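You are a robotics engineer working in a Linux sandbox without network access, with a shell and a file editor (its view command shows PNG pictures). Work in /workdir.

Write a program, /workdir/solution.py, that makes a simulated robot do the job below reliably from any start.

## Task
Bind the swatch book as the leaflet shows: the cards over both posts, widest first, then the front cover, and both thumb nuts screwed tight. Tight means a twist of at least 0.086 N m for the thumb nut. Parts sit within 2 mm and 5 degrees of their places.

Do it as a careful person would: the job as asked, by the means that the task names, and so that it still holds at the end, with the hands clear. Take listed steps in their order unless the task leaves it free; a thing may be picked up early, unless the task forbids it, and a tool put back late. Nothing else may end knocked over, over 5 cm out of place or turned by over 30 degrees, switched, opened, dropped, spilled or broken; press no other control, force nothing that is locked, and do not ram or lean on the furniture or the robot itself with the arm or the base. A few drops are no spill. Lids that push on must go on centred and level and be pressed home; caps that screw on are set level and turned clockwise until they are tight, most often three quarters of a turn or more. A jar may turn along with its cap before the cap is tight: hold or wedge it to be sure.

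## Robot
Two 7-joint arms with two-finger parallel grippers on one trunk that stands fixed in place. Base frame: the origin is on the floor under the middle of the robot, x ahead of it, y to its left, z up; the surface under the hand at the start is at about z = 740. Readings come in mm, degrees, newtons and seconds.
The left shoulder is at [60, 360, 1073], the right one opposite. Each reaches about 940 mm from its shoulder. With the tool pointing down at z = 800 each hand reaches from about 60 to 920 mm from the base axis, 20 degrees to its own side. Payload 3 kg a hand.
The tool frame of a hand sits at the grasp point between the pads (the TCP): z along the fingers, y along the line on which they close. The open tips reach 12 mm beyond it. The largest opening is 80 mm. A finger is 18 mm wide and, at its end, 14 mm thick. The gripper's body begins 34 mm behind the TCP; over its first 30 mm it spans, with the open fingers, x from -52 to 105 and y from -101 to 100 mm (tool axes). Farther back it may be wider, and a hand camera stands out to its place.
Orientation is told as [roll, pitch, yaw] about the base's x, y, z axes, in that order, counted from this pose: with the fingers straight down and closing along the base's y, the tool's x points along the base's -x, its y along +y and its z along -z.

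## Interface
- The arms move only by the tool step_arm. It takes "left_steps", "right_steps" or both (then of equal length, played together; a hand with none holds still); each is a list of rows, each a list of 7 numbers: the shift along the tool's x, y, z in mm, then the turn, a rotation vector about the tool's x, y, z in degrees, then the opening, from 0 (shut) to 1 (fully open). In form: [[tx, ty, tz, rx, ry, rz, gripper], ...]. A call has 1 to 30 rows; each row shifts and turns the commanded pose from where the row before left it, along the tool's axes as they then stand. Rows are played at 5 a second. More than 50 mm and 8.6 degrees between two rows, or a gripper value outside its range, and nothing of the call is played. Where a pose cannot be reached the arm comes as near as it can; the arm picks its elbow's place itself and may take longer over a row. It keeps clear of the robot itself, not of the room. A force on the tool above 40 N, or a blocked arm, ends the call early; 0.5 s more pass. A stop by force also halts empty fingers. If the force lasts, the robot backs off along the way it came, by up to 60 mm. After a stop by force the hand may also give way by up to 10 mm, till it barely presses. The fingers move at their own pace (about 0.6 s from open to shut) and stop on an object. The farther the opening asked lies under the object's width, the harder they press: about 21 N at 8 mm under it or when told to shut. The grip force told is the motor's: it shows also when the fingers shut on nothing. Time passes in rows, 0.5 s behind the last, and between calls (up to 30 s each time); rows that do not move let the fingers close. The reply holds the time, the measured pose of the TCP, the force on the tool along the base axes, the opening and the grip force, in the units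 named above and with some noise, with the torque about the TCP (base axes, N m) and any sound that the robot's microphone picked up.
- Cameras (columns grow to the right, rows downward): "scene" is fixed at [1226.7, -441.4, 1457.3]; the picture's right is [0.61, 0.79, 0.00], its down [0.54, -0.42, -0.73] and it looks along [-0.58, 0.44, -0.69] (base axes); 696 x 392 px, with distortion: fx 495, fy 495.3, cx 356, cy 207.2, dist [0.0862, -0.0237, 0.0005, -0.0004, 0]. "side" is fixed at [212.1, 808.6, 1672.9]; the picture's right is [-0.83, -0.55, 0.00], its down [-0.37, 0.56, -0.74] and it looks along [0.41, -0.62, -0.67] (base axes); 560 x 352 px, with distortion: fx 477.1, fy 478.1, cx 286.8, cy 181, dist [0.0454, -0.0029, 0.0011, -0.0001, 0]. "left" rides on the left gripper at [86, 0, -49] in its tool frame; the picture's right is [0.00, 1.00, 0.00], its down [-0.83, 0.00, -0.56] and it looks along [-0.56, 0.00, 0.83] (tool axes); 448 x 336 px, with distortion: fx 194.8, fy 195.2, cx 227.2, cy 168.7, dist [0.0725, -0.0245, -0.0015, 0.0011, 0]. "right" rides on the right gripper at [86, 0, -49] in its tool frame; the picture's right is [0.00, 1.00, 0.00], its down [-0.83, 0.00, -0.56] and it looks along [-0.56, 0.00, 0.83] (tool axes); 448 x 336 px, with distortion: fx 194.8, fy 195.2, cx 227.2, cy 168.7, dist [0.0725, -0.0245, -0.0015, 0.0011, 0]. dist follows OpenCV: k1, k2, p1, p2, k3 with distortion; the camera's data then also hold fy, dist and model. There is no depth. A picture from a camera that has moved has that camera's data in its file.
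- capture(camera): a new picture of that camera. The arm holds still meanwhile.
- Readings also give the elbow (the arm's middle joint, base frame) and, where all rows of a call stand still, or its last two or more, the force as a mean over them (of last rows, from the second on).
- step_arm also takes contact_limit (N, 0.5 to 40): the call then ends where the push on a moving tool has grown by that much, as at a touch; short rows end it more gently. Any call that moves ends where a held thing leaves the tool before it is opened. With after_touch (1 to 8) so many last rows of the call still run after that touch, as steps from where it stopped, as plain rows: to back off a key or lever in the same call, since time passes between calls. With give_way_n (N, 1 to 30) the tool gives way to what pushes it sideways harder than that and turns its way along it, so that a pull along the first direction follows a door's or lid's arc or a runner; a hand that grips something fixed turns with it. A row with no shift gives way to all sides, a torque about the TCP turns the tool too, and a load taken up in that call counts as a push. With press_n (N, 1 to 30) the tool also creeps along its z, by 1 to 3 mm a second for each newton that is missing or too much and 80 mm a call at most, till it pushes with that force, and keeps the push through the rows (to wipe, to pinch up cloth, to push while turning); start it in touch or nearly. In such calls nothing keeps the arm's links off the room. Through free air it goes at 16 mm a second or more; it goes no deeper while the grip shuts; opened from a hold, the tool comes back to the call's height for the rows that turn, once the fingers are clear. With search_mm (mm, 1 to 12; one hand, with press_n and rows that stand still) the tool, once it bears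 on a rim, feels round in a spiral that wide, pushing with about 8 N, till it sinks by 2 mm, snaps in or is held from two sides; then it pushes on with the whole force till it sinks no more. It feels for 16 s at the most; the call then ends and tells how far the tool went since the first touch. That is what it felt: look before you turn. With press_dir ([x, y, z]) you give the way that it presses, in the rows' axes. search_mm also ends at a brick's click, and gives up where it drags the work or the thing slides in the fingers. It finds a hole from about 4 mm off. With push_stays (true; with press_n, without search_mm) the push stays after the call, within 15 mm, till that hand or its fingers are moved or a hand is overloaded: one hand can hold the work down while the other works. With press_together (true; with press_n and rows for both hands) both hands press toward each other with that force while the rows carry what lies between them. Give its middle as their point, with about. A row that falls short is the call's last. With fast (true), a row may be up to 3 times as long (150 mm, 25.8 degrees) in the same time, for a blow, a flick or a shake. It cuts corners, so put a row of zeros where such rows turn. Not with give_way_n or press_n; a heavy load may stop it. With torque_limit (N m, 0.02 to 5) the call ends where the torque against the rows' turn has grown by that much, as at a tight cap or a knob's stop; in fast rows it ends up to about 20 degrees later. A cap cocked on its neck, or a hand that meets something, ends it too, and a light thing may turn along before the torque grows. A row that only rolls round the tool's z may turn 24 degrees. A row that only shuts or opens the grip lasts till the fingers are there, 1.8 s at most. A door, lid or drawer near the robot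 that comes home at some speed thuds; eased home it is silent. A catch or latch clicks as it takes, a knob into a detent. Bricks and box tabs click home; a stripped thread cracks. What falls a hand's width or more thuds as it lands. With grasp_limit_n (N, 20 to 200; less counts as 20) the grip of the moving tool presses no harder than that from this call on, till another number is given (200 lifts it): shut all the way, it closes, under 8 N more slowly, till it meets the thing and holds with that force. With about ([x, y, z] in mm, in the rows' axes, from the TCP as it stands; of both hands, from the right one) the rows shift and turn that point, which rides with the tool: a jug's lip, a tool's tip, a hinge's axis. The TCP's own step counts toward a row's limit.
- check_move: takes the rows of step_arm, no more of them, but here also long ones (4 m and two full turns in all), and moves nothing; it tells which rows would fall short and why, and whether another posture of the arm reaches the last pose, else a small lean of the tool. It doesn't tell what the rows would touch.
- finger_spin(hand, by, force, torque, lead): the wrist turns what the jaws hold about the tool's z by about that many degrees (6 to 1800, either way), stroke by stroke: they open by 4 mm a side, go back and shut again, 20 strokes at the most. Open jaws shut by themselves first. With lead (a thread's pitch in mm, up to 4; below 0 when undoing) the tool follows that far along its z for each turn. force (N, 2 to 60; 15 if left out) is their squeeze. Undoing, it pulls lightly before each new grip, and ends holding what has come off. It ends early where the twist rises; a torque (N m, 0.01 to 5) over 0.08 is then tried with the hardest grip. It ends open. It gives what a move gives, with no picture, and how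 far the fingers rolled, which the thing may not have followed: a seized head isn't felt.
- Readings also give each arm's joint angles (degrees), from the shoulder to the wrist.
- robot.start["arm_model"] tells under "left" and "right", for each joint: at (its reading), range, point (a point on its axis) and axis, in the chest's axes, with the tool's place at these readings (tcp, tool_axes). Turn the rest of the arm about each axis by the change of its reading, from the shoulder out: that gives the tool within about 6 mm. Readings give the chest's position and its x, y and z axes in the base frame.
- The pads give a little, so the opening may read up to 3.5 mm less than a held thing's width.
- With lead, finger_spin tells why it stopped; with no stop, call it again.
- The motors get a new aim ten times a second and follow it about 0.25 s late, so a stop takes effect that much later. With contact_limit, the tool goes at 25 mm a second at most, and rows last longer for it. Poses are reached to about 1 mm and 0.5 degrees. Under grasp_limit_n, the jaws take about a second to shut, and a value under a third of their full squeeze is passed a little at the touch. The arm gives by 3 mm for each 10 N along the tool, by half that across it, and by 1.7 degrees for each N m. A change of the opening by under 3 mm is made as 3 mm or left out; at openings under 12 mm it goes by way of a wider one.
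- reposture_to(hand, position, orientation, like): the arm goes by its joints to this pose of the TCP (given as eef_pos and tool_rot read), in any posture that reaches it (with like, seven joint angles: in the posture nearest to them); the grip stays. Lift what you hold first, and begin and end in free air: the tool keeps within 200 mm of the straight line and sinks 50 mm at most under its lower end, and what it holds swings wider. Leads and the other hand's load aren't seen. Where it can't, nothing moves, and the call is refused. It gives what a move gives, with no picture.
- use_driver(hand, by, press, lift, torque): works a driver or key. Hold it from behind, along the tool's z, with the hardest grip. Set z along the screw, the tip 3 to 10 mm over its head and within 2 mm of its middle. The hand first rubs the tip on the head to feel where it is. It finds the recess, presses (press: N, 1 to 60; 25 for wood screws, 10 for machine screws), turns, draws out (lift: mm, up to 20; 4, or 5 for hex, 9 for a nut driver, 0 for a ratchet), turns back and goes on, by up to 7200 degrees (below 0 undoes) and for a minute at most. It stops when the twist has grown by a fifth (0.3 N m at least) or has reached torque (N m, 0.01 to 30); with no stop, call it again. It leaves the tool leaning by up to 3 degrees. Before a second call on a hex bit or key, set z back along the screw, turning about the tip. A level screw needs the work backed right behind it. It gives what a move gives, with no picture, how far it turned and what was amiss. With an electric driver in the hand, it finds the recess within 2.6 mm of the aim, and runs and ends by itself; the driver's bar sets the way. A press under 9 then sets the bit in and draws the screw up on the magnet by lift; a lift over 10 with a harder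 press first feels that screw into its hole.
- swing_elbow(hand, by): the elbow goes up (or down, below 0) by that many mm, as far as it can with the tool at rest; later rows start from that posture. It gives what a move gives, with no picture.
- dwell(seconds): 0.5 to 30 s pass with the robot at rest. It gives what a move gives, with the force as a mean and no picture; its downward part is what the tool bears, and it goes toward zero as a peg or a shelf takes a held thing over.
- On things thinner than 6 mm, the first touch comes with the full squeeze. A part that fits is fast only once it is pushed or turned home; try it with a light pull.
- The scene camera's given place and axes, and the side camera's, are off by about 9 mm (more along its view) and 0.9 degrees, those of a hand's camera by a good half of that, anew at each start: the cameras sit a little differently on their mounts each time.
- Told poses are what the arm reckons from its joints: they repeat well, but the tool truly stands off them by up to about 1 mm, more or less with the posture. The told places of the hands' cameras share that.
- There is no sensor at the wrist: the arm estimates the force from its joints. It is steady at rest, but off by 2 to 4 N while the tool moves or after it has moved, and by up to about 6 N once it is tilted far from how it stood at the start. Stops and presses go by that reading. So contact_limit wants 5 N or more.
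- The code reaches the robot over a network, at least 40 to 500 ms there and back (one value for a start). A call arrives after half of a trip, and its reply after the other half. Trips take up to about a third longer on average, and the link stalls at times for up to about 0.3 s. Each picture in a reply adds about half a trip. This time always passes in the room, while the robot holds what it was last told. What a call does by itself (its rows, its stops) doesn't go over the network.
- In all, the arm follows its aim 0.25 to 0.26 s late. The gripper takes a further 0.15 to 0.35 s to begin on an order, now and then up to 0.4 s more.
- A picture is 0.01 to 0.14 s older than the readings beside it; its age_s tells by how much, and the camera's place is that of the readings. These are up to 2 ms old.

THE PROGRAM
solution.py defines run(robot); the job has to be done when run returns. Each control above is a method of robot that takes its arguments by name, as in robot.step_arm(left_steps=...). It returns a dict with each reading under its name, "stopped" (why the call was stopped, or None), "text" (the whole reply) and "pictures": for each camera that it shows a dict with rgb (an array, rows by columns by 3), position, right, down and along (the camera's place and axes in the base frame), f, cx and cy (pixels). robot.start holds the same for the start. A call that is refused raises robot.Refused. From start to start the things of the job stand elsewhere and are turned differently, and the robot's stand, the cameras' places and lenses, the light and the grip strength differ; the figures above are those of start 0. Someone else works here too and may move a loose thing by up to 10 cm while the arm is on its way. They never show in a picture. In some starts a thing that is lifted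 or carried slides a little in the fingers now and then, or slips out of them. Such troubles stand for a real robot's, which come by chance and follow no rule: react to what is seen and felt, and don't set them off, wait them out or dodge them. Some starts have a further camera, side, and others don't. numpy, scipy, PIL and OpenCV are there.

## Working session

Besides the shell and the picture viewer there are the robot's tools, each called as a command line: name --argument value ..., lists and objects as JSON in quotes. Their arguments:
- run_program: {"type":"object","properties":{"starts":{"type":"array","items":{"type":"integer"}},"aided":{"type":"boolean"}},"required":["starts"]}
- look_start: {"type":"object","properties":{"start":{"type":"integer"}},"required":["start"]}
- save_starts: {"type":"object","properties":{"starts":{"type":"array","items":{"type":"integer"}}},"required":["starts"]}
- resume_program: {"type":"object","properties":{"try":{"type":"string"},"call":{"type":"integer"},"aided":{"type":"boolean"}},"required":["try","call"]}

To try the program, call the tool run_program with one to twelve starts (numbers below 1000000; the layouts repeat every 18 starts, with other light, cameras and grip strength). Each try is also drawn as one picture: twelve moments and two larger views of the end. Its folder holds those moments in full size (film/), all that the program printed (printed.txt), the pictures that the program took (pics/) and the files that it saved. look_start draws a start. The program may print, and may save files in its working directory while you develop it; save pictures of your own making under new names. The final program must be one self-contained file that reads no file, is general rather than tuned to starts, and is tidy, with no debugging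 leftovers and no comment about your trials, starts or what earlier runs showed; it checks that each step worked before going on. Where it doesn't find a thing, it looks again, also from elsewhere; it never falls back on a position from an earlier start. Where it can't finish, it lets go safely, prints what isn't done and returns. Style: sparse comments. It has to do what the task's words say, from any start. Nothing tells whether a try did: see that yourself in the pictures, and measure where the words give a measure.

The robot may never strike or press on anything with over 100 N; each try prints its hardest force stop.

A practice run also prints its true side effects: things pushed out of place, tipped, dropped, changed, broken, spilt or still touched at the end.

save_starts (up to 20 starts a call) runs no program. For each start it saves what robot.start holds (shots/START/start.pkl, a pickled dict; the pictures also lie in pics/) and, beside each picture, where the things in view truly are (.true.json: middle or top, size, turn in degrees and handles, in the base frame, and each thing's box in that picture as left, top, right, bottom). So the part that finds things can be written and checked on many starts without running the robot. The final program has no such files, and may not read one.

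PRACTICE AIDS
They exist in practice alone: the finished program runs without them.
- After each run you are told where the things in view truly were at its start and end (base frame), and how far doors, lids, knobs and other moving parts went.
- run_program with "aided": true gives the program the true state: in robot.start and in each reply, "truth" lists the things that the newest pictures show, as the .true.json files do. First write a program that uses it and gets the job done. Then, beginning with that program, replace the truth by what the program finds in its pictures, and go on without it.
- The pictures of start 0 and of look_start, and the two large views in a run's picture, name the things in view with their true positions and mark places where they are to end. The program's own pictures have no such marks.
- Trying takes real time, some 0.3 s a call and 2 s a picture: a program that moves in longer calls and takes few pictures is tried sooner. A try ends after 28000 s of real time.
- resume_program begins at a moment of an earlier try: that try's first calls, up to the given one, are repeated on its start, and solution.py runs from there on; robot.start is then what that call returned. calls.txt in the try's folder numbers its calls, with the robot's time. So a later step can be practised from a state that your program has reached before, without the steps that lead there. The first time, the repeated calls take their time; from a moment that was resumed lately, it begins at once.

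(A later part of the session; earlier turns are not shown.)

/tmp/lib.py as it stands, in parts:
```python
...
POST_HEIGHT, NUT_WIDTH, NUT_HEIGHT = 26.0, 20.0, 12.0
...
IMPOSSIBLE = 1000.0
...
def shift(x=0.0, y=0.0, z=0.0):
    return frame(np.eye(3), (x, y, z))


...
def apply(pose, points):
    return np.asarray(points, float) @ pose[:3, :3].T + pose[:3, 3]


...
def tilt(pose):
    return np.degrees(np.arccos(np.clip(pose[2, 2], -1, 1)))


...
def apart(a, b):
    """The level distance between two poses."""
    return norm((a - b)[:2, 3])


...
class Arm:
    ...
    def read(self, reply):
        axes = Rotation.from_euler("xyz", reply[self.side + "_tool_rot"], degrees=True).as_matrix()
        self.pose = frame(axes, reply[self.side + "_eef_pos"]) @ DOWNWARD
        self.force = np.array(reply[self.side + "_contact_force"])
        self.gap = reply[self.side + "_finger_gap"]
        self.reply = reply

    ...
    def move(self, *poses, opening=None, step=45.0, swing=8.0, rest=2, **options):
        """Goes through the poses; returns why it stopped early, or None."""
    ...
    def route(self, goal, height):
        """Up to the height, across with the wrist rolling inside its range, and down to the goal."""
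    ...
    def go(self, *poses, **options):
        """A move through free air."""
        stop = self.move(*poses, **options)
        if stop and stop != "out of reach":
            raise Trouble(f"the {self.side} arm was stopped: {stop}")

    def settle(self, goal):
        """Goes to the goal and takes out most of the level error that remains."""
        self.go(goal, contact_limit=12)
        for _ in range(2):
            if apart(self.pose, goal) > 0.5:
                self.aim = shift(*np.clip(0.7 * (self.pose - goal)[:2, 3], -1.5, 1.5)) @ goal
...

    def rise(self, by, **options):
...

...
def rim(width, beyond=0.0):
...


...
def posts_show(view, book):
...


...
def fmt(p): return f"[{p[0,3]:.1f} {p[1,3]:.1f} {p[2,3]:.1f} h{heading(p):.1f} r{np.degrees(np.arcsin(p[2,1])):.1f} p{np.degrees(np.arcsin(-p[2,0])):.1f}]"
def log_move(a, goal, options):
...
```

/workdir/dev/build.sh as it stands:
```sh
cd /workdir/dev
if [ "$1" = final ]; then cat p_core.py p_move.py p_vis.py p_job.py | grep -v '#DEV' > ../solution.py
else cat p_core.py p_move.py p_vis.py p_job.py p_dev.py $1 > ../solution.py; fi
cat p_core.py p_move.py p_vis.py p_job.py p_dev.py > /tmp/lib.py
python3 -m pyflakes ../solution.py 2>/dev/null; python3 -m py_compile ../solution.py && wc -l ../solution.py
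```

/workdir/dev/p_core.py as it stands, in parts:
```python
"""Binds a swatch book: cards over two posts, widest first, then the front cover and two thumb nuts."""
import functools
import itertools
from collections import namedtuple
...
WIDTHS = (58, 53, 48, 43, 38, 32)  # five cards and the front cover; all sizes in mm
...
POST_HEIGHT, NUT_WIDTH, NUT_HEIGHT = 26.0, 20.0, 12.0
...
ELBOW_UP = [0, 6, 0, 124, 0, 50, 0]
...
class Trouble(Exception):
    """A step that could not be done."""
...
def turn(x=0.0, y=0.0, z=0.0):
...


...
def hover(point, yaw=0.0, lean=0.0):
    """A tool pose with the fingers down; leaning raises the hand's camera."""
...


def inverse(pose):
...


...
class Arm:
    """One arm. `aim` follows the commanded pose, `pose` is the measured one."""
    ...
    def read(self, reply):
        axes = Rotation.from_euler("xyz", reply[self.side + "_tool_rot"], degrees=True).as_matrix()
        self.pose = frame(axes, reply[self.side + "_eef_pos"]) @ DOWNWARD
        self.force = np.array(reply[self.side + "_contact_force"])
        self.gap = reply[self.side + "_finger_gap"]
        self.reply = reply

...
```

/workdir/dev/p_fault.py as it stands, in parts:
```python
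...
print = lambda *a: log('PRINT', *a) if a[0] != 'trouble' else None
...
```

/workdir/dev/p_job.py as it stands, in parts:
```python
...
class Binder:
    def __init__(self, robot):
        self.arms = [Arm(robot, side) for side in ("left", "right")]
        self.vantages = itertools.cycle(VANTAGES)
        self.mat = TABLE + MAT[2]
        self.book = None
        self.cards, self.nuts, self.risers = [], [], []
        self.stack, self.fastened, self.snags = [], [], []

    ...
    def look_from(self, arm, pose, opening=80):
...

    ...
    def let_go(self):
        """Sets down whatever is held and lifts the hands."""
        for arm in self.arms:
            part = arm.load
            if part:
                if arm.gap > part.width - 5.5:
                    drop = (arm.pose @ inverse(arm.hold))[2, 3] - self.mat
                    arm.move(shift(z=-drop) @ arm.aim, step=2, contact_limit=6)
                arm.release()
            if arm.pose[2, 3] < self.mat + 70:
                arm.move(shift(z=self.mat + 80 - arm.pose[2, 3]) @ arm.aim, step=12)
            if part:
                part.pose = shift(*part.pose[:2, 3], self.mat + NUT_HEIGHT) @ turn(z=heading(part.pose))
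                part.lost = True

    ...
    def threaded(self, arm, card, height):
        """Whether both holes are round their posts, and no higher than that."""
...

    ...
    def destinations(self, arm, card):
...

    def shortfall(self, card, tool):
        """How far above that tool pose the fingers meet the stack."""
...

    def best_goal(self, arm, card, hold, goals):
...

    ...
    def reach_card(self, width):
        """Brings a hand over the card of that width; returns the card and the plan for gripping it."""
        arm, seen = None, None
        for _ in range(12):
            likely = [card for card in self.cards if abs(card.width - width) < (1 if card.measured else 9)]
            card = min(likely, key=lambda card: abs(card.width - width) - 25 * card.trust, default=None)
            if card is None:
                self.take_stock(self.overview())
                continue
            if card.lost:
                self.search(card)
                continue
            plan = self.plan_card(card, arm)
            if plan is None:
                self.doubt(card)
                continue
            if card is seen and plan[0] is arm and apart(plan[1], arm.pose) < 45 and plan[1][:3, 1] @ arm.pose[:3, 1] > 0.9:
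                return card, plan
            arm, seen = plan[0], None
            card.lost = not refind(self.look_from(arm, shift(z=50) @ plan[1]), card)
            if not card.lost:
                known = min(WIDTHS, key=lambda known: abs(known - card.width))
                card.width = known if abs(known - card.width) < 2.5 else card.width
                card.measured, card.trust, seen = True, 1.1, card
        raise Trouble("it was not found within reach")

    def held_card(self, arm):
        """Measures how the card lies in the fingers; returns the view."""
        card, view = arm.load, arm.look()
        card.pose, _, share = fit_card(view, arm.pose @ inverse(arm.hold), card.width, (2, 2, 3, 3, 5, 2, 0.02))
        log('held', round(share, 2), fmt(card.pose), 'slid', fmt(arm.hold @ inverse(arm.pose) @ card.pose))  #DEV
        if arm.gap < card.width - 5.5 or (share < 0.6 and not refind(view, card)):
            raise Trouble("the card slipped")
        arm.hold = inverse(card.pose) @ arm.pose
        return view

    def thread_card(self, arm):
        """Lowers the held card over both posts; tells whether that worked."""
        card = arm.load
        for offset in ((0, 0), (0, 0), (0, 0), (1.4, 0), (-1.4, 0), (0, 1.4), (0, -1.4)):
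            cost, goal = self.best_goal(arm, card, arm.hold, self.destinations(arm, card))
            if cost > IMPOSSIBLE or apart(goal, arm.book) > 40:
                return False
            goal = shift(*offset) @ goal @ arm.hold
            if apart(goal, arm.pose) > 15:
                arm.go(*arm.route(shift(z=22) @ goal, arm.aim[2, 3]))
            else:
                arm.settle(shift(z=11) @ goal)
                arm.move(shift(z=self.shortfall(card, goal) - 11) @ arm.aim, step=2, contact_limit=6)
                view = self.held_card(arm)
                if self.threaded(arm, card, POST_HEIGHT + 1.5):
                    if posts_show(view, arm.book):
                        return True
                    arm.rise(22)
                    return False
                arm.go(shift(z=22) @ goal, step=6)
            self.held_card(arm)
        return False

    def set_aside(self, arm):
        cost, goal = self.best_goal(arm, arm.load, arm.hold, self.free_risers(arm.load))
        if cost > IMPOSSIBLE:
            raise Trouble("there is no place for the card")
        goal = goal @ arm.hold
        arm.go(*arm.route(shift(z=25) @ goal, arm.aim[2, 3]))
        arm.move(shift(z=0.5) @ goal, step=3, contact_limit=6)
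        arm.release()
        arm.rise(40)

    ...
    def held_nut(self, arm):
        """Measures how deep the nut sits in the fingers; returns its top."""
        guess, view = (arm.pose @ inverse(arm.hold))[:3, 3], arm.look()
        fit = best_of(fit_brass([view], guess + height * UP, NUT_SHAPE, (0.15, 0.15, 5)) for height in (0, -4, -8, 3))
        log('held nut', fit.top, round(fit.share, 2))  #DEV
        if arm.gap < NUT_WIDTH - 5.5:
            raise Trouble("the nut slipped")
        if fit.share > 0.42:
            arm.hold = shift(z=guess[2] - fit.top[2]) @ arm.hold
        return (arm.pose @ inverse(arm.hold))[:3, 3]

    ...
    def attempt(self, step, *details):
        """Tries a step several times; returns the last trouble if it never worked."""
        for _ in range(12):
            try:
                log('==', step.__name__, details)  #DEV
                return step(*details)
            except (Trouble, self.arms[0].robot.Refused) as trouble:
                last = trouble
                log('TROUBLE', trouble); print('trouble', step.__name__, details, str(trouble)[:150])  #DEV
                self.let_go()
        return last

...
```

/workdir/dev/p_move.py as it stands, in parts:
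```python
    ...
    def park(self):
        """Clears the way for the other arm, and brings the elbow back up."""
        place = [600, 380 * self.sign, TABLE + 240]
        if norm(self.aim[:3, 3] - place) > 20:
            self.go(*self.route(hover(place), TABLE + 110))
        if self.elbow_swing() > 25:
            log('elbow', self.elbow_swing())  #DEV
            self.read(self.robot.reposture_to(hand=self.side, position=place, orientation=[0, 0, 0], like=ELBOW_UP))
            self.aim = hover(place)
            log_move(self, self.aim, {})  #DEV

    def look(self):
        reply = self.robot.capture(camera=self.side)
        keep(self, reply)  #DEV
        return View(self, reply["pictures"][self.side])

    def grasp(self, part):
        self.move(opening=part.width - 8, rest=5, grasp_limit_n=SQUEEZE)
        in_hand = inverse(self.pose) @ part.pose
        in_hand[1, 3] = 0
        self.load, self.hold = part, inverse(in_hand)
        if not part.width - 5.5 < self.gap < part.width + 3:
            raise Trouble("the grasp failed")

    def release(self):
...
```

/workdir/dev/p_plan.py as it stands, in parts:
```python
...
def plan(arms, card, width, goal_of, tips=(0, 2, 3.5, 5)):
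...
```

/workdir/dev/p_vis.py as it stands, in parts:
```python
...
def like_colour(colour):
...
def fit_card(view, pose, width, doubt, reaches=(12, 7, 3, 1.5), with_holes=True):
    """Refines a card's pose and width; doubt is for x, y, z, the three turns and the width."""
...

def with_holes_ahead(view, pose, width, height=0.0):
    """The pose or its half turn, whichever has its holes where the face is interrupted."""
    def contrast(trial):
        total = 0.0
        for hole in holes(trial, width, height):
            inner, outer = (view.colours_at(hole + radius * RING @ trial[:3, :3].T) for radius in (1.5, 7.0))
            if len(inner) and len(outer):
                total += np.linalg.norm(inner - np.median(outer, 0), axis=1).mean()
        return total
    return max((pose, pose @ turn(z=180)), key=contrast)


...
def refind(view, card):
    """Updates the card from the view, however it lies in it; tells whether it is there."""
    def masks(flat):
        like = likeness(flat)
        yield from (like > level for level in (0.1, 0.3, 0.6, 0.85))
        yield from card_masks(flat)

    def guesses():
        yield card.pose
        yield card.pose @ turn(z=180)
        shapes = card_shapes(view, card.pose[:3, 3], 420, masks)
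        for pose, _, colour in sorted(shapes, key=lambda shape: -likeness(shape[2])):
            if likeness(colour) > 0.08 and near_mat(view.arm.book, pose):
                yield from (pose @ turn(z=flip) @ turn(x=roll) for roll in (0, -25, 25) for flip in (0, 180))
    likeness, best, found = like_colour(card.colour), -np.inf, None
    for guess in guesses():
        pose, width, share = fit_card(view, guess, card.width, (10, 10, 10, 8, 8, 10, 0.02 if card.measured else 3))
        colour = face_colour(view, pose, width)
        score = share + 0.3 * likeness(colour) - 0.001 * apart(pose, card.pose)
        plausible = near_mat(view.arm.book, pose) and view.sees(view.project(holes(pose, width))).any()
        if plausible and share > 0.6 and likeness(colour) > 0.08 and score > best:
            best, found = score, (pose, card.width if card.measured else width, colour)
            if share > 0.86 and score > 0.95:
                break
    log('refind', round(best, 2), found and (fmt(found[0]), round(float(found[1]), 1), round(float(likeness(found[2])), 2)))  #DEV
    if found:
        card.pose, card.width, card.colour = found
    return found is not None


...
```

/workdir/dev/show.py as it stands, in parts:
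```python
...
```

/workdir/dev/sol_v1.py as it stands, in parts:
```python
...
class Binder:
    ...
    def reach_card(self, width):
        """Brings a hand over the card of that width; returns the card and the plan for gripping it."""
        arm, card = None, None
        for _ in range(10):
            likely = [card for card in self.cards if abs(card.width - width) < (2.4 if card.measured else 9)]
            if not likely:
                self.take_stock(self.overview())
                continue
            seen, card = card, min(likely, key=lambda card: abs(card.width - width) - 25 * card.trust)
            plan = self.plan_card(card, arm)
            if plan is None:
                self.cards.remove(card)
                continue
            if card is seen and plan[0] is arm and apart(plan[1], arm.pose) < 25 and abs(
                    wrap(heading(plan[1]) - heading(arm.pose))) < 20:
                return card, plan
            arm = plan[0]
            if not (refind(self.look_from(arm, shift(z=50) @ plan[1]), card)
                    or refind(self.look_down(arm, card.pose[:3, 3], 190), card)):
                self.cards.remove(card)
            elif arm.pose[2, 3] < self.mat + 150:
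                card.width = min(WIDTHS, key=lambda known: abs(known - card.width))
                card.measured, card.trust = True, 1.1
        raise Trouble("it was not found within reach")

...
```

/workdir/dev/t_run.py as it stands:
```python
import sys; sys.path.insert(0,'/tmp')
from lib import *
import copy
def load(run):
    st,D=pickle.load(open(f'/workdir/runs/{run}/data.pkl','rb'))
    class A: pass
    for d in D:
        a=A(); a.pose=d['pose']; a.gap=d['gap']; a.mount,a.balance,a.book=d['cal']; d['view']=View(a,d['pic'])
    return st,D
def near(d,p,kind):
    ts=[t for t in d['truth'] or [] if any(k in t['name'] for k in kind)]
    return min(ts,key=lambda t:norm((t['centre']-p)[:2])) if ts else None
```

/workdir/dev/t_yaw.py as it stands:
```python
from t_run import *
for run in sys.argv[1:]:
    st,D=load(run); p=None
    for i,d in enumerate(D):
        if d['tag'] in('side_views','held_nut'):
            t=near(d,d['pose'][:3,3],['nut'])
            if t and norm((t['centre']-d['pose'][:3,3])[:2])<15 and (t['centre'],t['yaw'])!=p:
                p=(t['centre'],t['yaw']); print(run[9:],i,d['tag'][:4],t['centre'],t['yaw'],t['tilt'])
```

View /tmp/m.png

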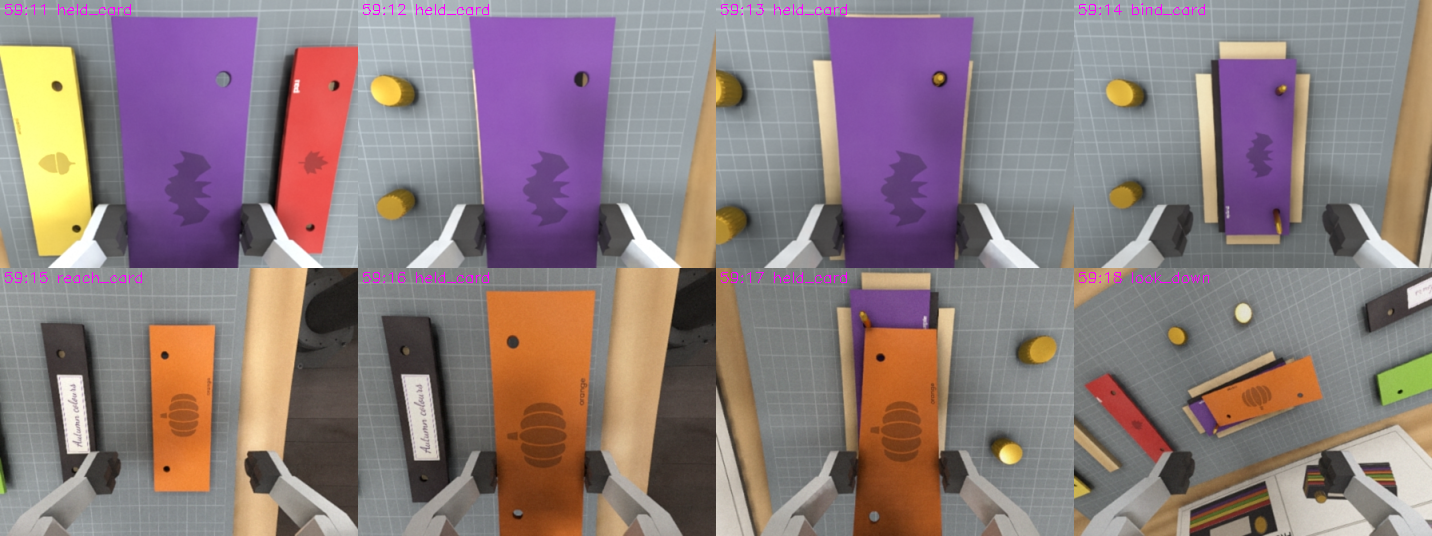

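```bash
cd /workdir/dev; python3 - <<'E'
p='p_job.py'; s=open(p).read()
old=s[s.index('    def thread_card('):s.index('    def set_aside(')]
new='''    def carry_card(self, arm, goal):
        """Near the posts it goes slowly and stops at a touch, since a card that droops would push the book along."""
        path = arm.route(goal, arm.aim[2, 3])
        far = list(itertools.takewhile(lambda pose: apart(pose, goal) > 110, path))
        arm.go(*far, rest=0)
        arm.move(*path[len(far):], contact_limit=6)

    def thread_card(self, arm):
        """Lowers the held card over both posts; tells whether that worked."""
        card, offsets = arm.load, [(0, 0), (0, 0), (1.4, 0), (-1.4, 0), (0, 1.4), (0, -1.4)]
        for _ in range(10):
            cost, goal = self.best_goal(arm, card, arm.hold, self.destinations(arm, card))
            if cost > IMPOSSIBLE or apart(goal, arm.book) > 40 or not offsets:
                return False
            goal = shift(*offsets[0]) @ goal @ arm.hold
            if apart(goal, arm.pose) > 15:
                self.carry_card(arm, shift(z=22) @ goal)
            else:
                offsets.pop(0)
                arm.settle(shift(z=11) @ goal)
                arm.move(shift(z=self.shortfall(card, goal) - 11) @ arm.aim, step=2, contact_limit=6)
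                view = self.held_card(arm)
                if self.threaded(arm, card, POST_HEIGHT + 1.5):
                    if posts_show(view, arm.book):
                        return True
                    arm.rise(22)
                    return False
                arm.go(shift(z=22) @ goal, step=6)
            self.held_card(arm)
        return False

'''
s=s.replace(old,new)
open(p,'w').write(s)
E
awk '/== bind_card \(53/{f=1} f' ../runs/024_start59/log.txt | grep -v '^   \.' | cut -c1-150 | sed -n 18,100p
```

```text
refind 1.28 ('[747.5 51.1 772.2 h-90.8 r1.0 p12.4]', 53.0, 1.0)
plan 0.0 right (14, 0, 24, 20, 0) [9.5 9.5] 0.0
threaded? [[2.5, 5.1, 25.4], [0.6, 7.6, 3.0]]
# 20 held_card
held 1.0 [747.0 51.2 809.3 h-90.7 r0.6 p12.5] slid [-0.1 -0.0 -0.2 h0.0 r-0.4 p0.1]
# 21 held_card
held 0.98 [745.8 45.1 778.7 h-90.0 r-0.2 p-0.1] slid [-0.0 0.0 0.0 h0.0 r-0.1 p-0.1]
threaded? [[0.2, 0.7, 1.1], [-0.3, 0.7, 1.3]]
# 22 held_card
held 0.97 [745.7 44.7 792.9 h-89.6 r0.0 p-0.1] slid [-0.0 -0.1 -0.1 h-0.1 r0.2 p0.0]
# 23 held_card
held 0.98 [746.7 44.3 778.5 h-89.5 r-0.1 p-0.2] slid [0.0 0.1 -0.0 h0.0 r-0.2 p-0.0]
threaded? [[0.7, -0.0, 0.8], [1.0, -0.0, 1.1]]
# 24 held_card
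held 0.97 [745.3 44.7 793.0 h-89.6 r-0.2 p0.3] slid [-0.0 -0.1 0.0 h-0.0 r0.1 p-0.0]
# 25 held_card
held 0.98 [746.0 44.6 778.5 h-89.7 r0.1 p-0.2] slid [0.0 0.0 -0.1 h0.0 r-0.1 p-0.1]
threaded? [[0.1, 0.2, 0.9], [0.1, 0.2, 1.1]]
# 26 held_card
held 0.95 [745.7 44.2 793.6 h-89.7 r-0.1 p0.2] slid [0.0 -0.0 0.0 h-0.0 r0.0 p-0.0]
# 27 held_card
held 0.98 [748.4 44.5 778.2 h-89.8 r0.1 p-0.1] slid [-0.0 0.0 -0.1 h0.0 r-0.1 p-0.1]
threaded? [[2.6, 0.1, 0.6], [2.3, 0.1, 0.8]]
# 28 held_card
held 0.95 [746.5 44.4 794.1 h-89.5 r-0.4 p0.3] slid [0.0 -0.0 0.0 h0.0 r0.1 p-0.0]
# 29 held_card
held 0.95 [745.3 44.4 778.5 h-89.5 r-0.3 p0.1] slid [-0.0 -0.0 -0.3 h-0.0 r0.1 p-0.1]
threaded? [[-0.8, 0.1, 1.1], [-0.4, 0.1, 0.8]]
# 30 held_card
held 0.95 [744.1 44.5 793.3 h-89.5 r0.0 p-0.3] slid [0.0 0.0 0.2 h0.0 r0.1 p-0.1]
# 31 held_card
held 0.97 [747.0 46.0 778.5 h-89.6 r-0.2 p-0.1] slid [0.0 0.1 -0.0 h0.0 r-0.3 p-0.1]
threaded? [[1.0, 1.6, 0.8], [1.2, 1.6, 1.0]]
# 32 held_card
held 0.95 [745.5 46.1 793.0 h-89.6 r-0.0 p-0.1] slid [-0.0 -0.1 0.0 h-0.0 r0.1 p-0.0]
# 33 held_card
held 0.98 [746.1 42.7 778.6 h-89.6 r-0.2 p-0.1] slid [-0.0 0.1 -0.0 h0.0 r-0.2 p0.0]
threaded? [[0.1, -1.7, 0.9], [0.3, -1.7, 1.1]]
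# 34 held_card
held 0.97 [745.0 43.3 793.2 h-89.6 r-0.1 p-0.1] slid [0.0 -0.1 0.0 h-0.0 r0.2 p-0.0]
# 35 look_down
refind 1.23 ('[754.4 27.3 752.4 h-89.4 r-1.6 p0.5]', 58.0, 1.0)
book 19.799721063628464 -0.13833766771126932
plan 3.4 right (14, 0, 24, 20, 0) [9.5 9.5] 0.0
# 36 reach_card
refind 1.27 ('[710.0 -205.0 755.0 h0.5 r-13.5 p-0.2]', 53.0, 1.0)
plan 250.9 right (7, 180, 0, -30, np.float64(5.413290212885524)) [0.02 5.02] 1.1
# 37 reach_card
refind 1.24 ('[709.2 -205.1 755.3 h0.4 r-13.6 p0.3]', 53.0, 1.0)
plan 246.7 right (7, 180, 0, 5, np.float64(5.436467477970034)) [0.22 5.24] 1.1
threaded? [[-113.3, -270.9, -6.0], [-9.6, -166.1, -6.5]]
drag [709.2 -205.1 755.3 h0.4 r-13.6 p0.3] -> [709.4 -221.1 756.9 h0.4 r0.0 p0.0] -5.4 right [708.9 -162.7 759.1 h90.4 r0.0 p-0.0] 0.9
# 38 look_down
refind 1.3 ('[710.5 -221.1 757.8 h0.5 r0.4 p0.5]', 53.0, 1.0)
plan 3.0 right (14, 0, 24, 20, 0) [9.5 9.5] 0.0
# 39 reach_card
refind 1.3 ('[710.4 -220.9 756.9 h0.5 r0.3 p-0.1]', 53.0, 1.0)
plan 0.0 right (14, 0, 24, 20, 0) [9.5 9.5] 0.0
threaded? [[-112.2, -286.3, -1.4], [-8.5, -181.4, -1.2]]
# 40 held_card
held 0.97 [710.4 -220.5 792.7 h0.6 r0.6 p-0.2] slid [-0.1 -0.1 -0.2 h0.1 r0.3 p-0.1]
# 41 held_card
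held 0.97 [756.6 27.1 791.1 h-89.6 r-0.0 p-4.0] slid [-0.0 -0.0 -2.2 h0.2 r-0.1 p-4.0]
# 42 held_card
held 0.95 [756.8 27.6 778.1 h-89.9 r-0.0 p-0.4] slid [-0.0 0.1 0.5 h0.0 r-0.3 p-0.3]
threaded? [[0.7, 0.2, 0.3], [0.7, 0.2, 1.0]]
# 43 held_card
held 0.98 [756.4 27.6 792.4 h-89.9 r-0.4 p-0.4] slid [-0.0 -0.0 -0.5 h-0.0 r0.2 p0.3]
# 44 held_card
held 0.91 [756.0 27.1 771.1 h-90.0 r-0.3 p-0.3] slid [0.1 -0.1 0.2 h-0.0 r0.0 p-0.0]
threaded? [[0.0, -0.3, -6.8], [-0.2, -0.3, -6.2]]
# 45 bind_card
refind 1.23 ('[755.8 26.2 755.6 h-89.8 r0.0 p-0.3]', 53.0, 0.98)
threaded? [[-0.4, -1.2, -2.9], [-0.3, -1.2, -2.3]]
== bind_card (48,)
plan 3.0 left (14, 180, 24, 20, 0) [9.5 9.5] 0.0
# 46 reach_card
refind 1.3 ('[813.4 278.8 756.7 h-89.8 r0.4 p0.4]', 48.0, 1.0)
plan 0.0 left (14, 180, 24, 20, 0) [9.5 9.5] 0.0
threaded? [[55.1, 250.4, -4.1], [55.3, 250.4, -4.8]]
# 47 held_card
held 0.97 [813.9 279.1 793.5 h-89.8 r-0.3 p0.2] slid [-0.2 -0.1 -0.1 h-0.0 r-0.6 p-0.3]
# 48 held_card
```

```bash
cd /workdir/dev; for s in 54 61; do grep -B14 -A22 'TROUBLE the grasp failed' ../runs/024_start$s/log.txt | sed -E 's/ E \[[-0-9, ]*\]//' | cut -c1-150 | awk 'NR<16 || !/^   \./'; python3 t_yaw.py 024_start$s | head -8; done
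```

```text
plan 12.4 right (14, 0, 8, 38, 0) [8. 8.] 0.8
   . l 274.2 [611.4, 328.6, 967.8] [-0.6, 5.0, -17.0] e [ 11.4 -51.4 -12.2] F [1.3, -0.7, 0.7] g 46.3 0.1
   . l 276.1 [600.4, 379.4, 979.6] [-0.1, 0.1, 0.0] e [ 0.4 -0.6 -0.4] F [0.8, -1.2, -1.1] g 46.3 0.1
   . r 283.1 [724.6, -166.5, 812.1] [-0.1, 7.6, 179.7] e [-0.5  0.1  0.3] F [-0.3, -3.0, -0.5] g 79.9 0.0
# 37 reach_card
refind 0.93 ('[784.2 -169.5 770.3 h179.8 r1.2 p-4.4]', 32.0, 0.98)
plan 5.0 right (14, 0, 16, 38, 2.5) [8.69 7.29] 0.2
threaded? [[25.0, -219.5, -3.8], [-77.9, -115.1, 4.1]]
   . r 287.5 [746.2, -168.5, 824.5] [3.5, 11.7, -179.2] e [-0.5  0.5  0.2] F [-0.3, -0.9, -0.4] g 46.1 0.1
   . r 289.7 [746.2, -168.5, 797.1] [3.5, 11.7, -179.2] e [-0.5  0.5 -0.2] F [-0.7, -1.3, 2.8] g 46.1 0.1
   . r 291.0 [746.2, -168.6, 797.1] [3.5, 11.7, -179.2] e [-0.5  0.4 -0.2] F [-0.7, -1.3, 2.8] g 46.1 0.0
   . r 292.3 [747.1, -169.8, 797.1] [3.5, 11.7, -179.2] e [ 0.4 -0.8 -0.2] F [-1.8, -0.6, 1.9] g 46.1 0.0
   . r 294.6 [747.2, -169.6, 780.0] [3.5, 11.7, -179.2] e [ 0.5 -0.6  0.7] F [-2.5, -0.6, 0.0] g 46.1 0.0
   . r 296.9 [747.2, -169.3, 779.9] [3.9, 11.7, -179.2] e [ 0.5 -0.3  0.6] F [-0.8, 0.1, -1.5] g 24.0 0.1
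TROUBLE the grasp failed
== bind_card (32,)
# 38 look_down
refind 1.04 ('[765.2 -168.0 758.3 h-0.7 r9.8 p0.5]', 32.0, 1.0)
plan 15.9 right (14, 0, 8, 20, 0) [5.36 5.36] 1.1
# 39 reach_card
refind 1.11 ('[764.9 -167.7 757.1 h-0.9 r1.2 p0.2]', 32.0, 0.99)
plan 7.8 left (14, 180, 35, 38, 0) [8. 8.] 0.6
# 40 reach_card
refind 1.13 ('[763.8 -167.0 756.4 h-0.5 r-1.4 p-0.0]', 32.0, 1.0)
plan 3.4 left (14, 180, 35, 38, 0) [8. 8.] 0.0
threaded? [[-98.0, -209.4, -13.9], [5.9, -106.3, -13.9]]
54 48 side [675.0, 42.0, 752.0] -90.0 0
54 50 side [799.0, 47.0, 777.0] -91.0 27
54 56 side [800.0, 46.0, 778.0] -87.0 28
54 65 side [692.0, 64.0, 752.0] -123.0 0
54 67 held [810.0, 47.0, 797.0] -123.0 0
54 68 held [810.0, 47.0, 780.0] -123.0 0
54 69 side [810.0, 47.0, 778.0] -123.0 0
54 74 side [675.0, -52.0, 752.0] -90.0 0
   . l 366.3 [687.5, 131.2, 806.9] [0.0, -15.7, -62.2] e [0.5 0.5 0.8] F [-2.7, 0.3, 0.3] g 59.8 0.1
# 53 side_views
   . l 370.5 [686.7, 129.4, 806.5] [0.1, -16.1, 22.0] e [ 0.  -0.3  0.4] F [-1.2, 0.1, -0.7] g 59.8 0.1
# 54 side_views
nut [685.82 128.89 761.62] [-0.69 -0.15  0.71] 0.79
bore 0.8
plan nut 27.9 left [-0.4 -0.1 3.3 h13.1 r0.0 p-8.0] 0.0 [-0.69 -0.15  0.71]
   . l 374.5 [600.5, 380.3, 980.6] [0.2, -0.1, 0.2] e [0.5 0.3 0.6] F [-0.3, -2.3, -0.3] g 59.8 0.1
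elbow 30.03509019435593
   . l 376.8 [600.1, 380.3, 980.0] [-0.1, 0.2, -0.2] e [0.1 0.3 0. ] F [-2.1, -1.8, -1.7] g 59.8 0.0
   . l 380.6 [685.3, 128.9, 809.9] [0.1, -8.0, 13.0] e [-0.1  0.1 -0. ] F [-3.5, 0.6, 0.1] g 31.8 0.1
   . l 382.9 [685.1, 128.8, 782.6] [0.1, -8.0, 13.0] e [-0.3  0.  -0.3] F [-2.0, -0.4, 0.8] g 31.8 0.0
   . l 385.2 [685.3, 128.7, 764.7] [0.1, -8.0, 13.0] e [-0.1 -0.1 -0.2] F [-2.4, 0.3, 0.8] g 31.8 0.0
   . l 387.5 [685.3, 128.7, 764.8] [0.1, -8.0, 13.0] e [-0.1 -0.1 -0.1] F [-2.5, 0.4, 0.9] g 11.9 0.8
TROUBLE the grasp failed
== fasten_nut (0,)
# 55 side_views
# 56 side_views
nut [765.13 151.86 779.02] [ 0.22 -0.37  0.9 ] 0.14
post [760.04 147.05 776.  ] [759.68 147.09 775.07] 0.52
plan nut 43.4 left [-0.4 -0.1 3.3 h13.1 r0.0 p-8.0] 0.1 [-0.69 -0.15  0.71]
# 57 look_down
# 58 side_views
# 59 side_views
nut [686.8  130.14 761.32] [ 0.38 -0.92 -0.12] 0.83
bore 0.97
plan nut 49.7 left [-0.4 0.7 4.1 h-61.9 r0.0 p-16.0] 0.4 [-0.38  0.92  0.12]
61 43 side [625.0, 142.0, 752.0] -90.0 0
61 48 side [689.0, 146.0, 754.0] -89.0 167
61 53 side [685.0, 129.0, 756.0] -18.0 90
61 58 side [687.0, 129.0, 756.0] 13.0 90
61 63 side [617.0, 158.0, 752.0] 146.0 0
61 68 held [759.0, 147.0, 796.0] 146.0 0
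61 69 held [760.0, 147.0, 778.0] 146.0 0
61 75 side [608.0, 56.0, 752.0] -13.0 0
```

```bash
cd /workdir/dev; awk '/== bind_card \(32/{f=1} f' ../runs/024_start54/log.txt | grep -v '^   \.' | cut -c1-150 | sed -n 1,45p; python3 show.py 3 1 024_start54:35 024_start54:36 024_start54:37 024_start54:38 024_start54:39 024_start54:40; python3 - <<'E'
from t_run import *
st,D=load('024_start54')
for i in (37,38,39,40):
    print(i,[(t['centre'],t['yaw'],t['tilt']) for t in D[i]['truth'] if 'front' in t['name']])
E
```

```text
== bind_card (32,)
plan 6.0 left (14, 180, 35, 38, 0) [8. 8.] 0.2
# 35 reach_card
refind 1.29 ('[759.8 244.7 755.9 h-89.8 r-0.1 p0.2]', 32.2, 0.96)
plan 3.0 left (14, 180, 35, 38, 0) [8. 8.] 0.1
threaded? [[-46.1, 250.0, -14.1], [-45.9, 250.0, -14.4]]
# 36 held_card
held 0.41 [762.5 243.0 793.0 h-86.7 r0.9 p1.7] slid [1.9 2.3 -0.8 h3.1 r1.0 p1.4]
refind 0.95 ('[760.2 247.1 777.8 h90.8 r3.0 p-19.1]', 32.0, 0.97)
plan 12.4 right (14, 0, 8, 38, 0) [8. 8.] 0.8
# 37 reach_card
refind 0.93 ('[784.2 -169.5 770.3 h179.8 r1.2 p-4.4]', 32.0, 0.98)
plan 5.0 right (14, 0, 16, 38, 2.5) [8.69 7.29] 0.2
threaded? [[25.0, -219.5, -3.8], [-77.9, -115.1, 4.1]]
TROUBLE the grasp failed
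== bind_card (32,)
# 38 look_down
refind 1.04 ('[765.2 -168.0 758.3 h-0.7 r9.8 p0.5]', 32.0, 1.0)
plan 15.9 right (14, 0, 8, 20, 0) [5.36 5.36] 1.1
# 39 reach_card
refind 1.11 ('[764.9 -167.7 757.1 h-0.9 r1.2 p0.2]', 32.0, 0.99)
plan 7.8 left (14, 180, 35, 38, 0) [8. 8.] 0.6
# 40 reach_card
refind 1.13 ('[763.8 -167.0 756.4 h-0.5 r-1.4 p-0.0]', 32.0, 1.0)
plan 3.4 left (14, 180, 35, 38, 0) [8. 8.] 0.0
threaded? [[-98.0, -209.4, -13.9], [5.9, -106.3, -13.9]]
# 41 held_card
held 1.0 [764.9 -167.0 792.1 h-0.7 r0.7 p0.2] slid [0.5 -0.6 -0.0 h-0.0 r2.2 p0.2]
# 42 held_card
held 0.99 [805.9 -3.8 793.3 h-89.7 r2.4 p-0.2] slid [-0.1 0.0 -0.2 h0.0 r0.3 p-0.1]
# 43 held_card
held 0.95 [806.0 -5.0 773.7 h-89.7 r1.8 p-0.2] slid [0.0 -0.0 -0.1 h0.0 r-0.1 p-0.1]
threaded? [[-0.1, 0.2, -3.9], [0.4, 0.2, -3.5]]
# 44 bind_card
refind 1.27 ('[805.8 -4.9 767.1 h-90.0 r0.4 p0.2]', 32.0, 1.0)
threaded? [[0.1, 0.3, -2.9], [-0.1, 0.3, -3.2]]
== fasten_nut (0,)
# 45 side_views
# 46 side_views
nut [819.21  42.92 770.79] [ 0.33 -0.4   0.85] 0.22
post [809.79  46.8  776.  ] [810.67  46.49 775.14] 0.62
plan nut 34.4 left [-0.8 -0.3 4.1 h22.3 r0.0 p-16.0] 0.0 [0. 0. 1.]
# 47 look_down
# 48 side_views
# 49 side_views
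37 [([764.0, -167.0, 755.0], 0.0, 0)]
38 [([764.0, -167.0, 755.0], 0.0, 0)]
39 [([764.0, -167.0, 755.0], 0.0, 0)]
40 [([764.0, -167.0, 755.0], 0.0, 0)]
```

View /tmp/m.png

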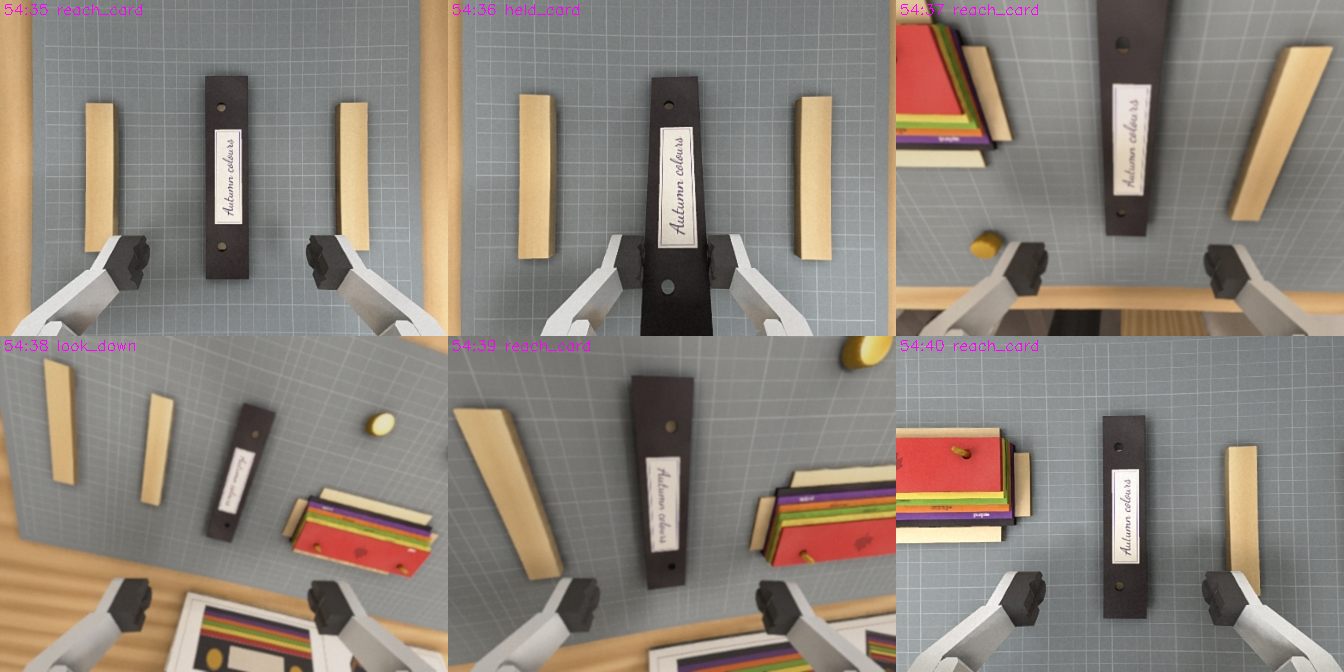

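```bash
cd /workdir/dev; python3 - <<'E'
p='p_vis.py'; s=open(p).read()
s=s.replace('''def with_holes_ahead(view,''','''def fit_held_card(view, hold, width):
    """The pose of a card that may have pivoted between the pads, and the share of its outline that agrees."""
    best = (None, -1.0)
    for flip, angle in itertools.product((0, 180), (0, 10, -10, 20, -20, 30, -30)):
        guess = view.tool @ shift(z=8) @ turn(y=angle) @ shift(z=-8) @ inverse(hold) @ turn(z=flip)
        pose, _, share = fit_card(view, guess, width, (3, 2, 3, 3, 5, 2, 0.02))
        if share > best[1]:
            best = (pose, share)
        if share > 0.86:
            break
    return best


def with_holes_ahead(view,''')
s=s.replace('''    """Updates the card from the view, however it lies in it; tells whether it is there."""''','''    """Updates the card from the view, however it lies; returns the share of its outline that agrees, or zero."""''')
s=s.replace("likeness, best, found = like_colour(card.colour), -np.inf, None","likeness, best, found = like_colour(card.colour), -np.inf, (card.pose, card.width, card.colour, 0.0)")
s=s.replace("best, found = score, (pose, card.width if card.measured else width, colour)","best, found = score, (pose, card.width if card.measured else width, colour, share)")
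s=s.replace('''    if found:
        card.pose, card.width, card.colour = found
    return found is not None
''','''    card.pose, card.width, card.colour, share = found
    return share
''')
open(p,'w').write(s)

p='p_job.py'; s=open(p).read()
s=s.replace('''        card.pose, _, share = fit_card(view, arm.pose @ inverse(arm.hold), card.width, (2, 2, 3, 3, 5, 2, 0.02))
''','''        card.pose, share = fit_held_card(view, arm.hold, card.width)
''')
s=s.replace("if arm.gap < card.width - 5.5 or (share < 0.6 and not refind(view, card)):","if not arm.holds(card) or share < 0.6:")
s=s.replace("if arm.gap > part.width - 5.5:","if arm.holds(part):")
s=s.replace("if arm.gap < NUT_WIDTH - 5.5:","if not arm.holds(arm.load):")
s=s.replace('''        for _ in range(12):
            likely =''','''        for round_ in range(12):
            likely =''')
s=s.replace('''            arm, seen = plan[0], None
            card.lost = not refind(self.look_from(arm, shift(z=50) @ plan[1]), card)
            if not card.lost:
                known = min(WIDTHS, key=lambda known: abs(known - card.width))
                card.width = known if abs(known - card.width) < 2.5 else card.width
                card.measured, card.trust, seen = True, 1.1, card
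''','''            arm = plan[0]
            share = refind(self.look_from(arm, shift(z=50) @ plan[1]), card)
            card.lost, seen = not share, card if share > 0.85 - 0.05 * round_ else None
            if not card.lost:
                known = min(WIDTHS, key=lambda known: abs(known - card.width))
                card.width = known if abs(known - card.width) < 2.5 else card.width
                card.measured, card.trust = True, 1.1
''')
s=s.replace('''        self.arms = [Arm(robot, side) for side in ("left", "right")]
''','''        self.robot, self.arms = robot, [Arm(robot, side) for side in ("left", "right")]
''')
s=s.replace("self.arms[0].robot.Refused","self.robot.Refused")
s=s.replace('''        for arm in self.arms:
            arm.park()
''','''        for arm in self.arms:
            self.attempt(arm.park)
''')
open(p,'w').write(s)

p='p_move.py'; s=open(p).read()
s=s.replace('''        if not part.width - 5.5 < self.gap < part.width + 3:
            raise Trouble("the grasp failed")
''','''        if not self.holds(part):
            raise Trouble("the grasp failed")

    def holds(self, part):
        return part.width - 5.5 < self.gap < part.width + 3
''')
old=s[s.index("            self.read(self.robot.reposture_to"):s.index("    def look(self)")]
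new='''            with contextlib.suppress(self.robot.Refused):
                self.read(self.robot.reposture_to(hand=self.side, position=place, orientation=[0, 0, 0], like=ELBOW_UP))
                self.aim = self.pose if self.reply["stopped"] else hover(place)
            log_move(self, self.aim, {})  #DEV

'''
s=s.replace(old,new)
open(p,'w').write(s)
p='p_core.py'; s=open(p).read()
s=s.replace("import functools\n","import contextlib\nimport functools\n")
s=s.replace('''        self.force = np.array(reply[self.side + "_contact_force"])\n''','')
open(p,'w').write(s)
E
sh build.sh; python3 - <<'E'
from t_run import *
st,D=load('024_start54'); d=D[36]
card=shift(759.8,244.7,793)@turn(z=-89.8); t=time.time()
p,s=fit_held_card(d['view'],inverse(card)@d['pose'],32); print(fmt(p),s,time.time()-t,[(t['centre'],t['yaw'],t['tilt']) for t in d['truth'] if 'front' in t['name']])
st,D=load('024_start59'); d=D[17]
card=shift(615.3,294.7,793)@turn(z=-89.7); t=time.time()
p,s=fit_held_card(d['view'],inverse(card)@D[16]['pose'],53); print(fmt(p),s,time.time()-t,[(t['centre'],t['yaw'],t['tilt']) for t in d['truth'] if 'orange' in t['name']])
E
cat ../runs/02[34]*/log.txt | grep '^held [01]' | awk '{print $2}' | sort -n | uniq -c | head -20;  cat ../runs/02[034]*/log.txt | grep '^held [01]' | sed 's/.*slid//' | awk '{p=$6; gsub(/[p\]]/,"",p); if (p+0>3||p+0<-3) print}'
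```

```text
1408 ../solution.py
[760.1 246.1 777.5 h-89.2 r-1.0 p19.8] 0.9777777777777777 0.16181492805480957 [([760.0, 246.0, 777.0], -89.0, 19)]
[745.9 50.5 780.9 h-90.9 r0.0 p20.1] 0.9659090909090909 0.1424713134765625 [([746.0, 51.0, 780.0], -91.0, 20)]
      2 0.41
      1 0.42
      1 0.76
      1 0.78
      1 0.79
      2 0.8
      2 0.81
      3 0.83
      4 0.84
      1 0.85
      3 0.86
      4 0.88
      4 0.89
      3 0.9
      5 0.91
     12 0.92
     15 0.93
     13 0.94
     28 0.95
     21 0.96
 [-0.2 0.8 4.0 h0.6 r-0.7 p-3.1]
 [-0.1 -0.7 -4.0 h-0.6 r0.4 p3.1]
 [0.0 0.0 -2.1 h-0.0 r-0.2 p4.1]
 [0.1 0.1 -2.6 h0.2 r0.2 p3.5]
 [1.1 1.0 5.2 h0.5 r-0.5 p-3.2]
 [-0.0 -0.0 -2.2 h0.2 r-0.1 p-4.0]
 [-0.0 0.1 -2.4 h0.4 r-0.2 p4.7]
```

```bash
cd /workdir/dev; grep -n -A3 '^held 0.4' ../runs/02[34]*/log.txt | cut -c1-200; python3 - <<'E'
p='p_job.py'; s=open(p).read()
s=s.replace('''    def carry_card(self, arm, goal):
        """Near the posts it goes slowly and stops at a touch, since a card that droops would push the book along."""
        path = arm.route(goal, arm.aim[2, 3])
''','''    def card_route(self, arm, goal):
        """A way for the tool that keeps the held card above the posts."""
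        lowest = apply(arm.pose @ inverse(arm.hold), rim(arm.load.width))[:, 2].min()
        return arm.route(goal, arm.aim[2, 3] + max(0.0, self.mat + 44 - lowest))

    def carry_card(self, arm, goal):
        """Near the posts it goes slowly and stops at a touch, since a card that droops would push the book along."""
        path = self.card_route(arm, goal)
''')
s=s.replace("            if apart(goal, arm.pose) > 15:\n","            if apart(goal, arm.pose) > 15 or tilt(card.pose) > 9:\n")
s=s.replace('''        arm.go(*arm.route(shift(z=25) @ goal, arm.aim[2, 3]))
        arm.move(shift(z=0.5) @ goal''','''        arm.go(*self.card_route(arm, shift(z=25) @ goal))
        arm.move(shift(z=0.5) @ goal''')
open(p,'w').write(s)
E
sh build.sh
```

```text
../runs/023_start47/log.txt:215:held 0.41 [761.4 246.6 793.1 h-87.8 r-1.7 p1.3] slid [0.9 1.8 -0.3 h1.5 r-1.5 p1.1]
../runs/023_start47/log.txt-216-refind 0.99 ('[759.6 249.0 774.3 h90.8 r-0.5 p-16.6]', 32.0, 0.91)
../runs/023_start47/log.txt-217-   . l 260.5 [717.6, 185.3, 799.5] [0.1, 38.9, 24.8] e [ -1.5 350.8   2.9] F [-0.4, -1.6, 2.0] g 25.4 0.0 E [385, 326, 1086] stopped in row 11 (left hand): the held thi
../runs/023_start47/log.txt-218-TROUBLE the left arm was stopped: stopped in row 11 (left hand): the held thing left the tool; the commanded pose is now the measured one
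--
../runs/024_start54/log.txt:194:held 0.41 [762.5 243.0 793.0 h-86.7 r0.9 p1.7] slid [1.9 2.3 -0.8 h3.1 r1.0 p1.4]
../runs/024_start54/log.txt-195-refind 0.95 ('[760.2 247.1 777.8 h90.8 r3.0 p-19.1]', 32.0, 0.97)
../runs/024_start54/log.txt-196-   . l 256.5 [684.5, -14.7, 800.6] [-3.9, 48.1, -108.9] e [-35.8 152.    9.2] F [1.4, -0.4, 2.2] g 31.2 20.1 E [305, 144, 1065]
../runs/024_start54/log.txt-197-   . l 260.0 [722.7, -166.8, 791.5] [-5.5, 53.1, 175.2] e [ 2.4 -0.1  0.1] F [1.9, 1.6, -2.6] g 31.2 20.0 E [304, 146, 1108]
--
../runs/024_start59/log.txt:75:held 0.42 [747.5 47.5 800.0 h-89.1 r-1.0 p-2.6] slid [1.1 1.0 5.2 h0.5 r-0.5 p-3.2]
../runs/024_start59/log.txt-76-refind -inf None
../runs/024_start59/log.txt-77-TROUBLE the card slipped
../runs/024_start59/log.txt-78-   . l 103.4 [747.3, 71.0, 788.9] [0.0, 23.2, 90.5] e [ 1.9  4.8 38.4] F [-0.9, 1.8, 0.7] g 52.0 22.1 E [344, 251, 1191] stopped in row 8 (left hand): the force on the t
1413 ../solution.py
```

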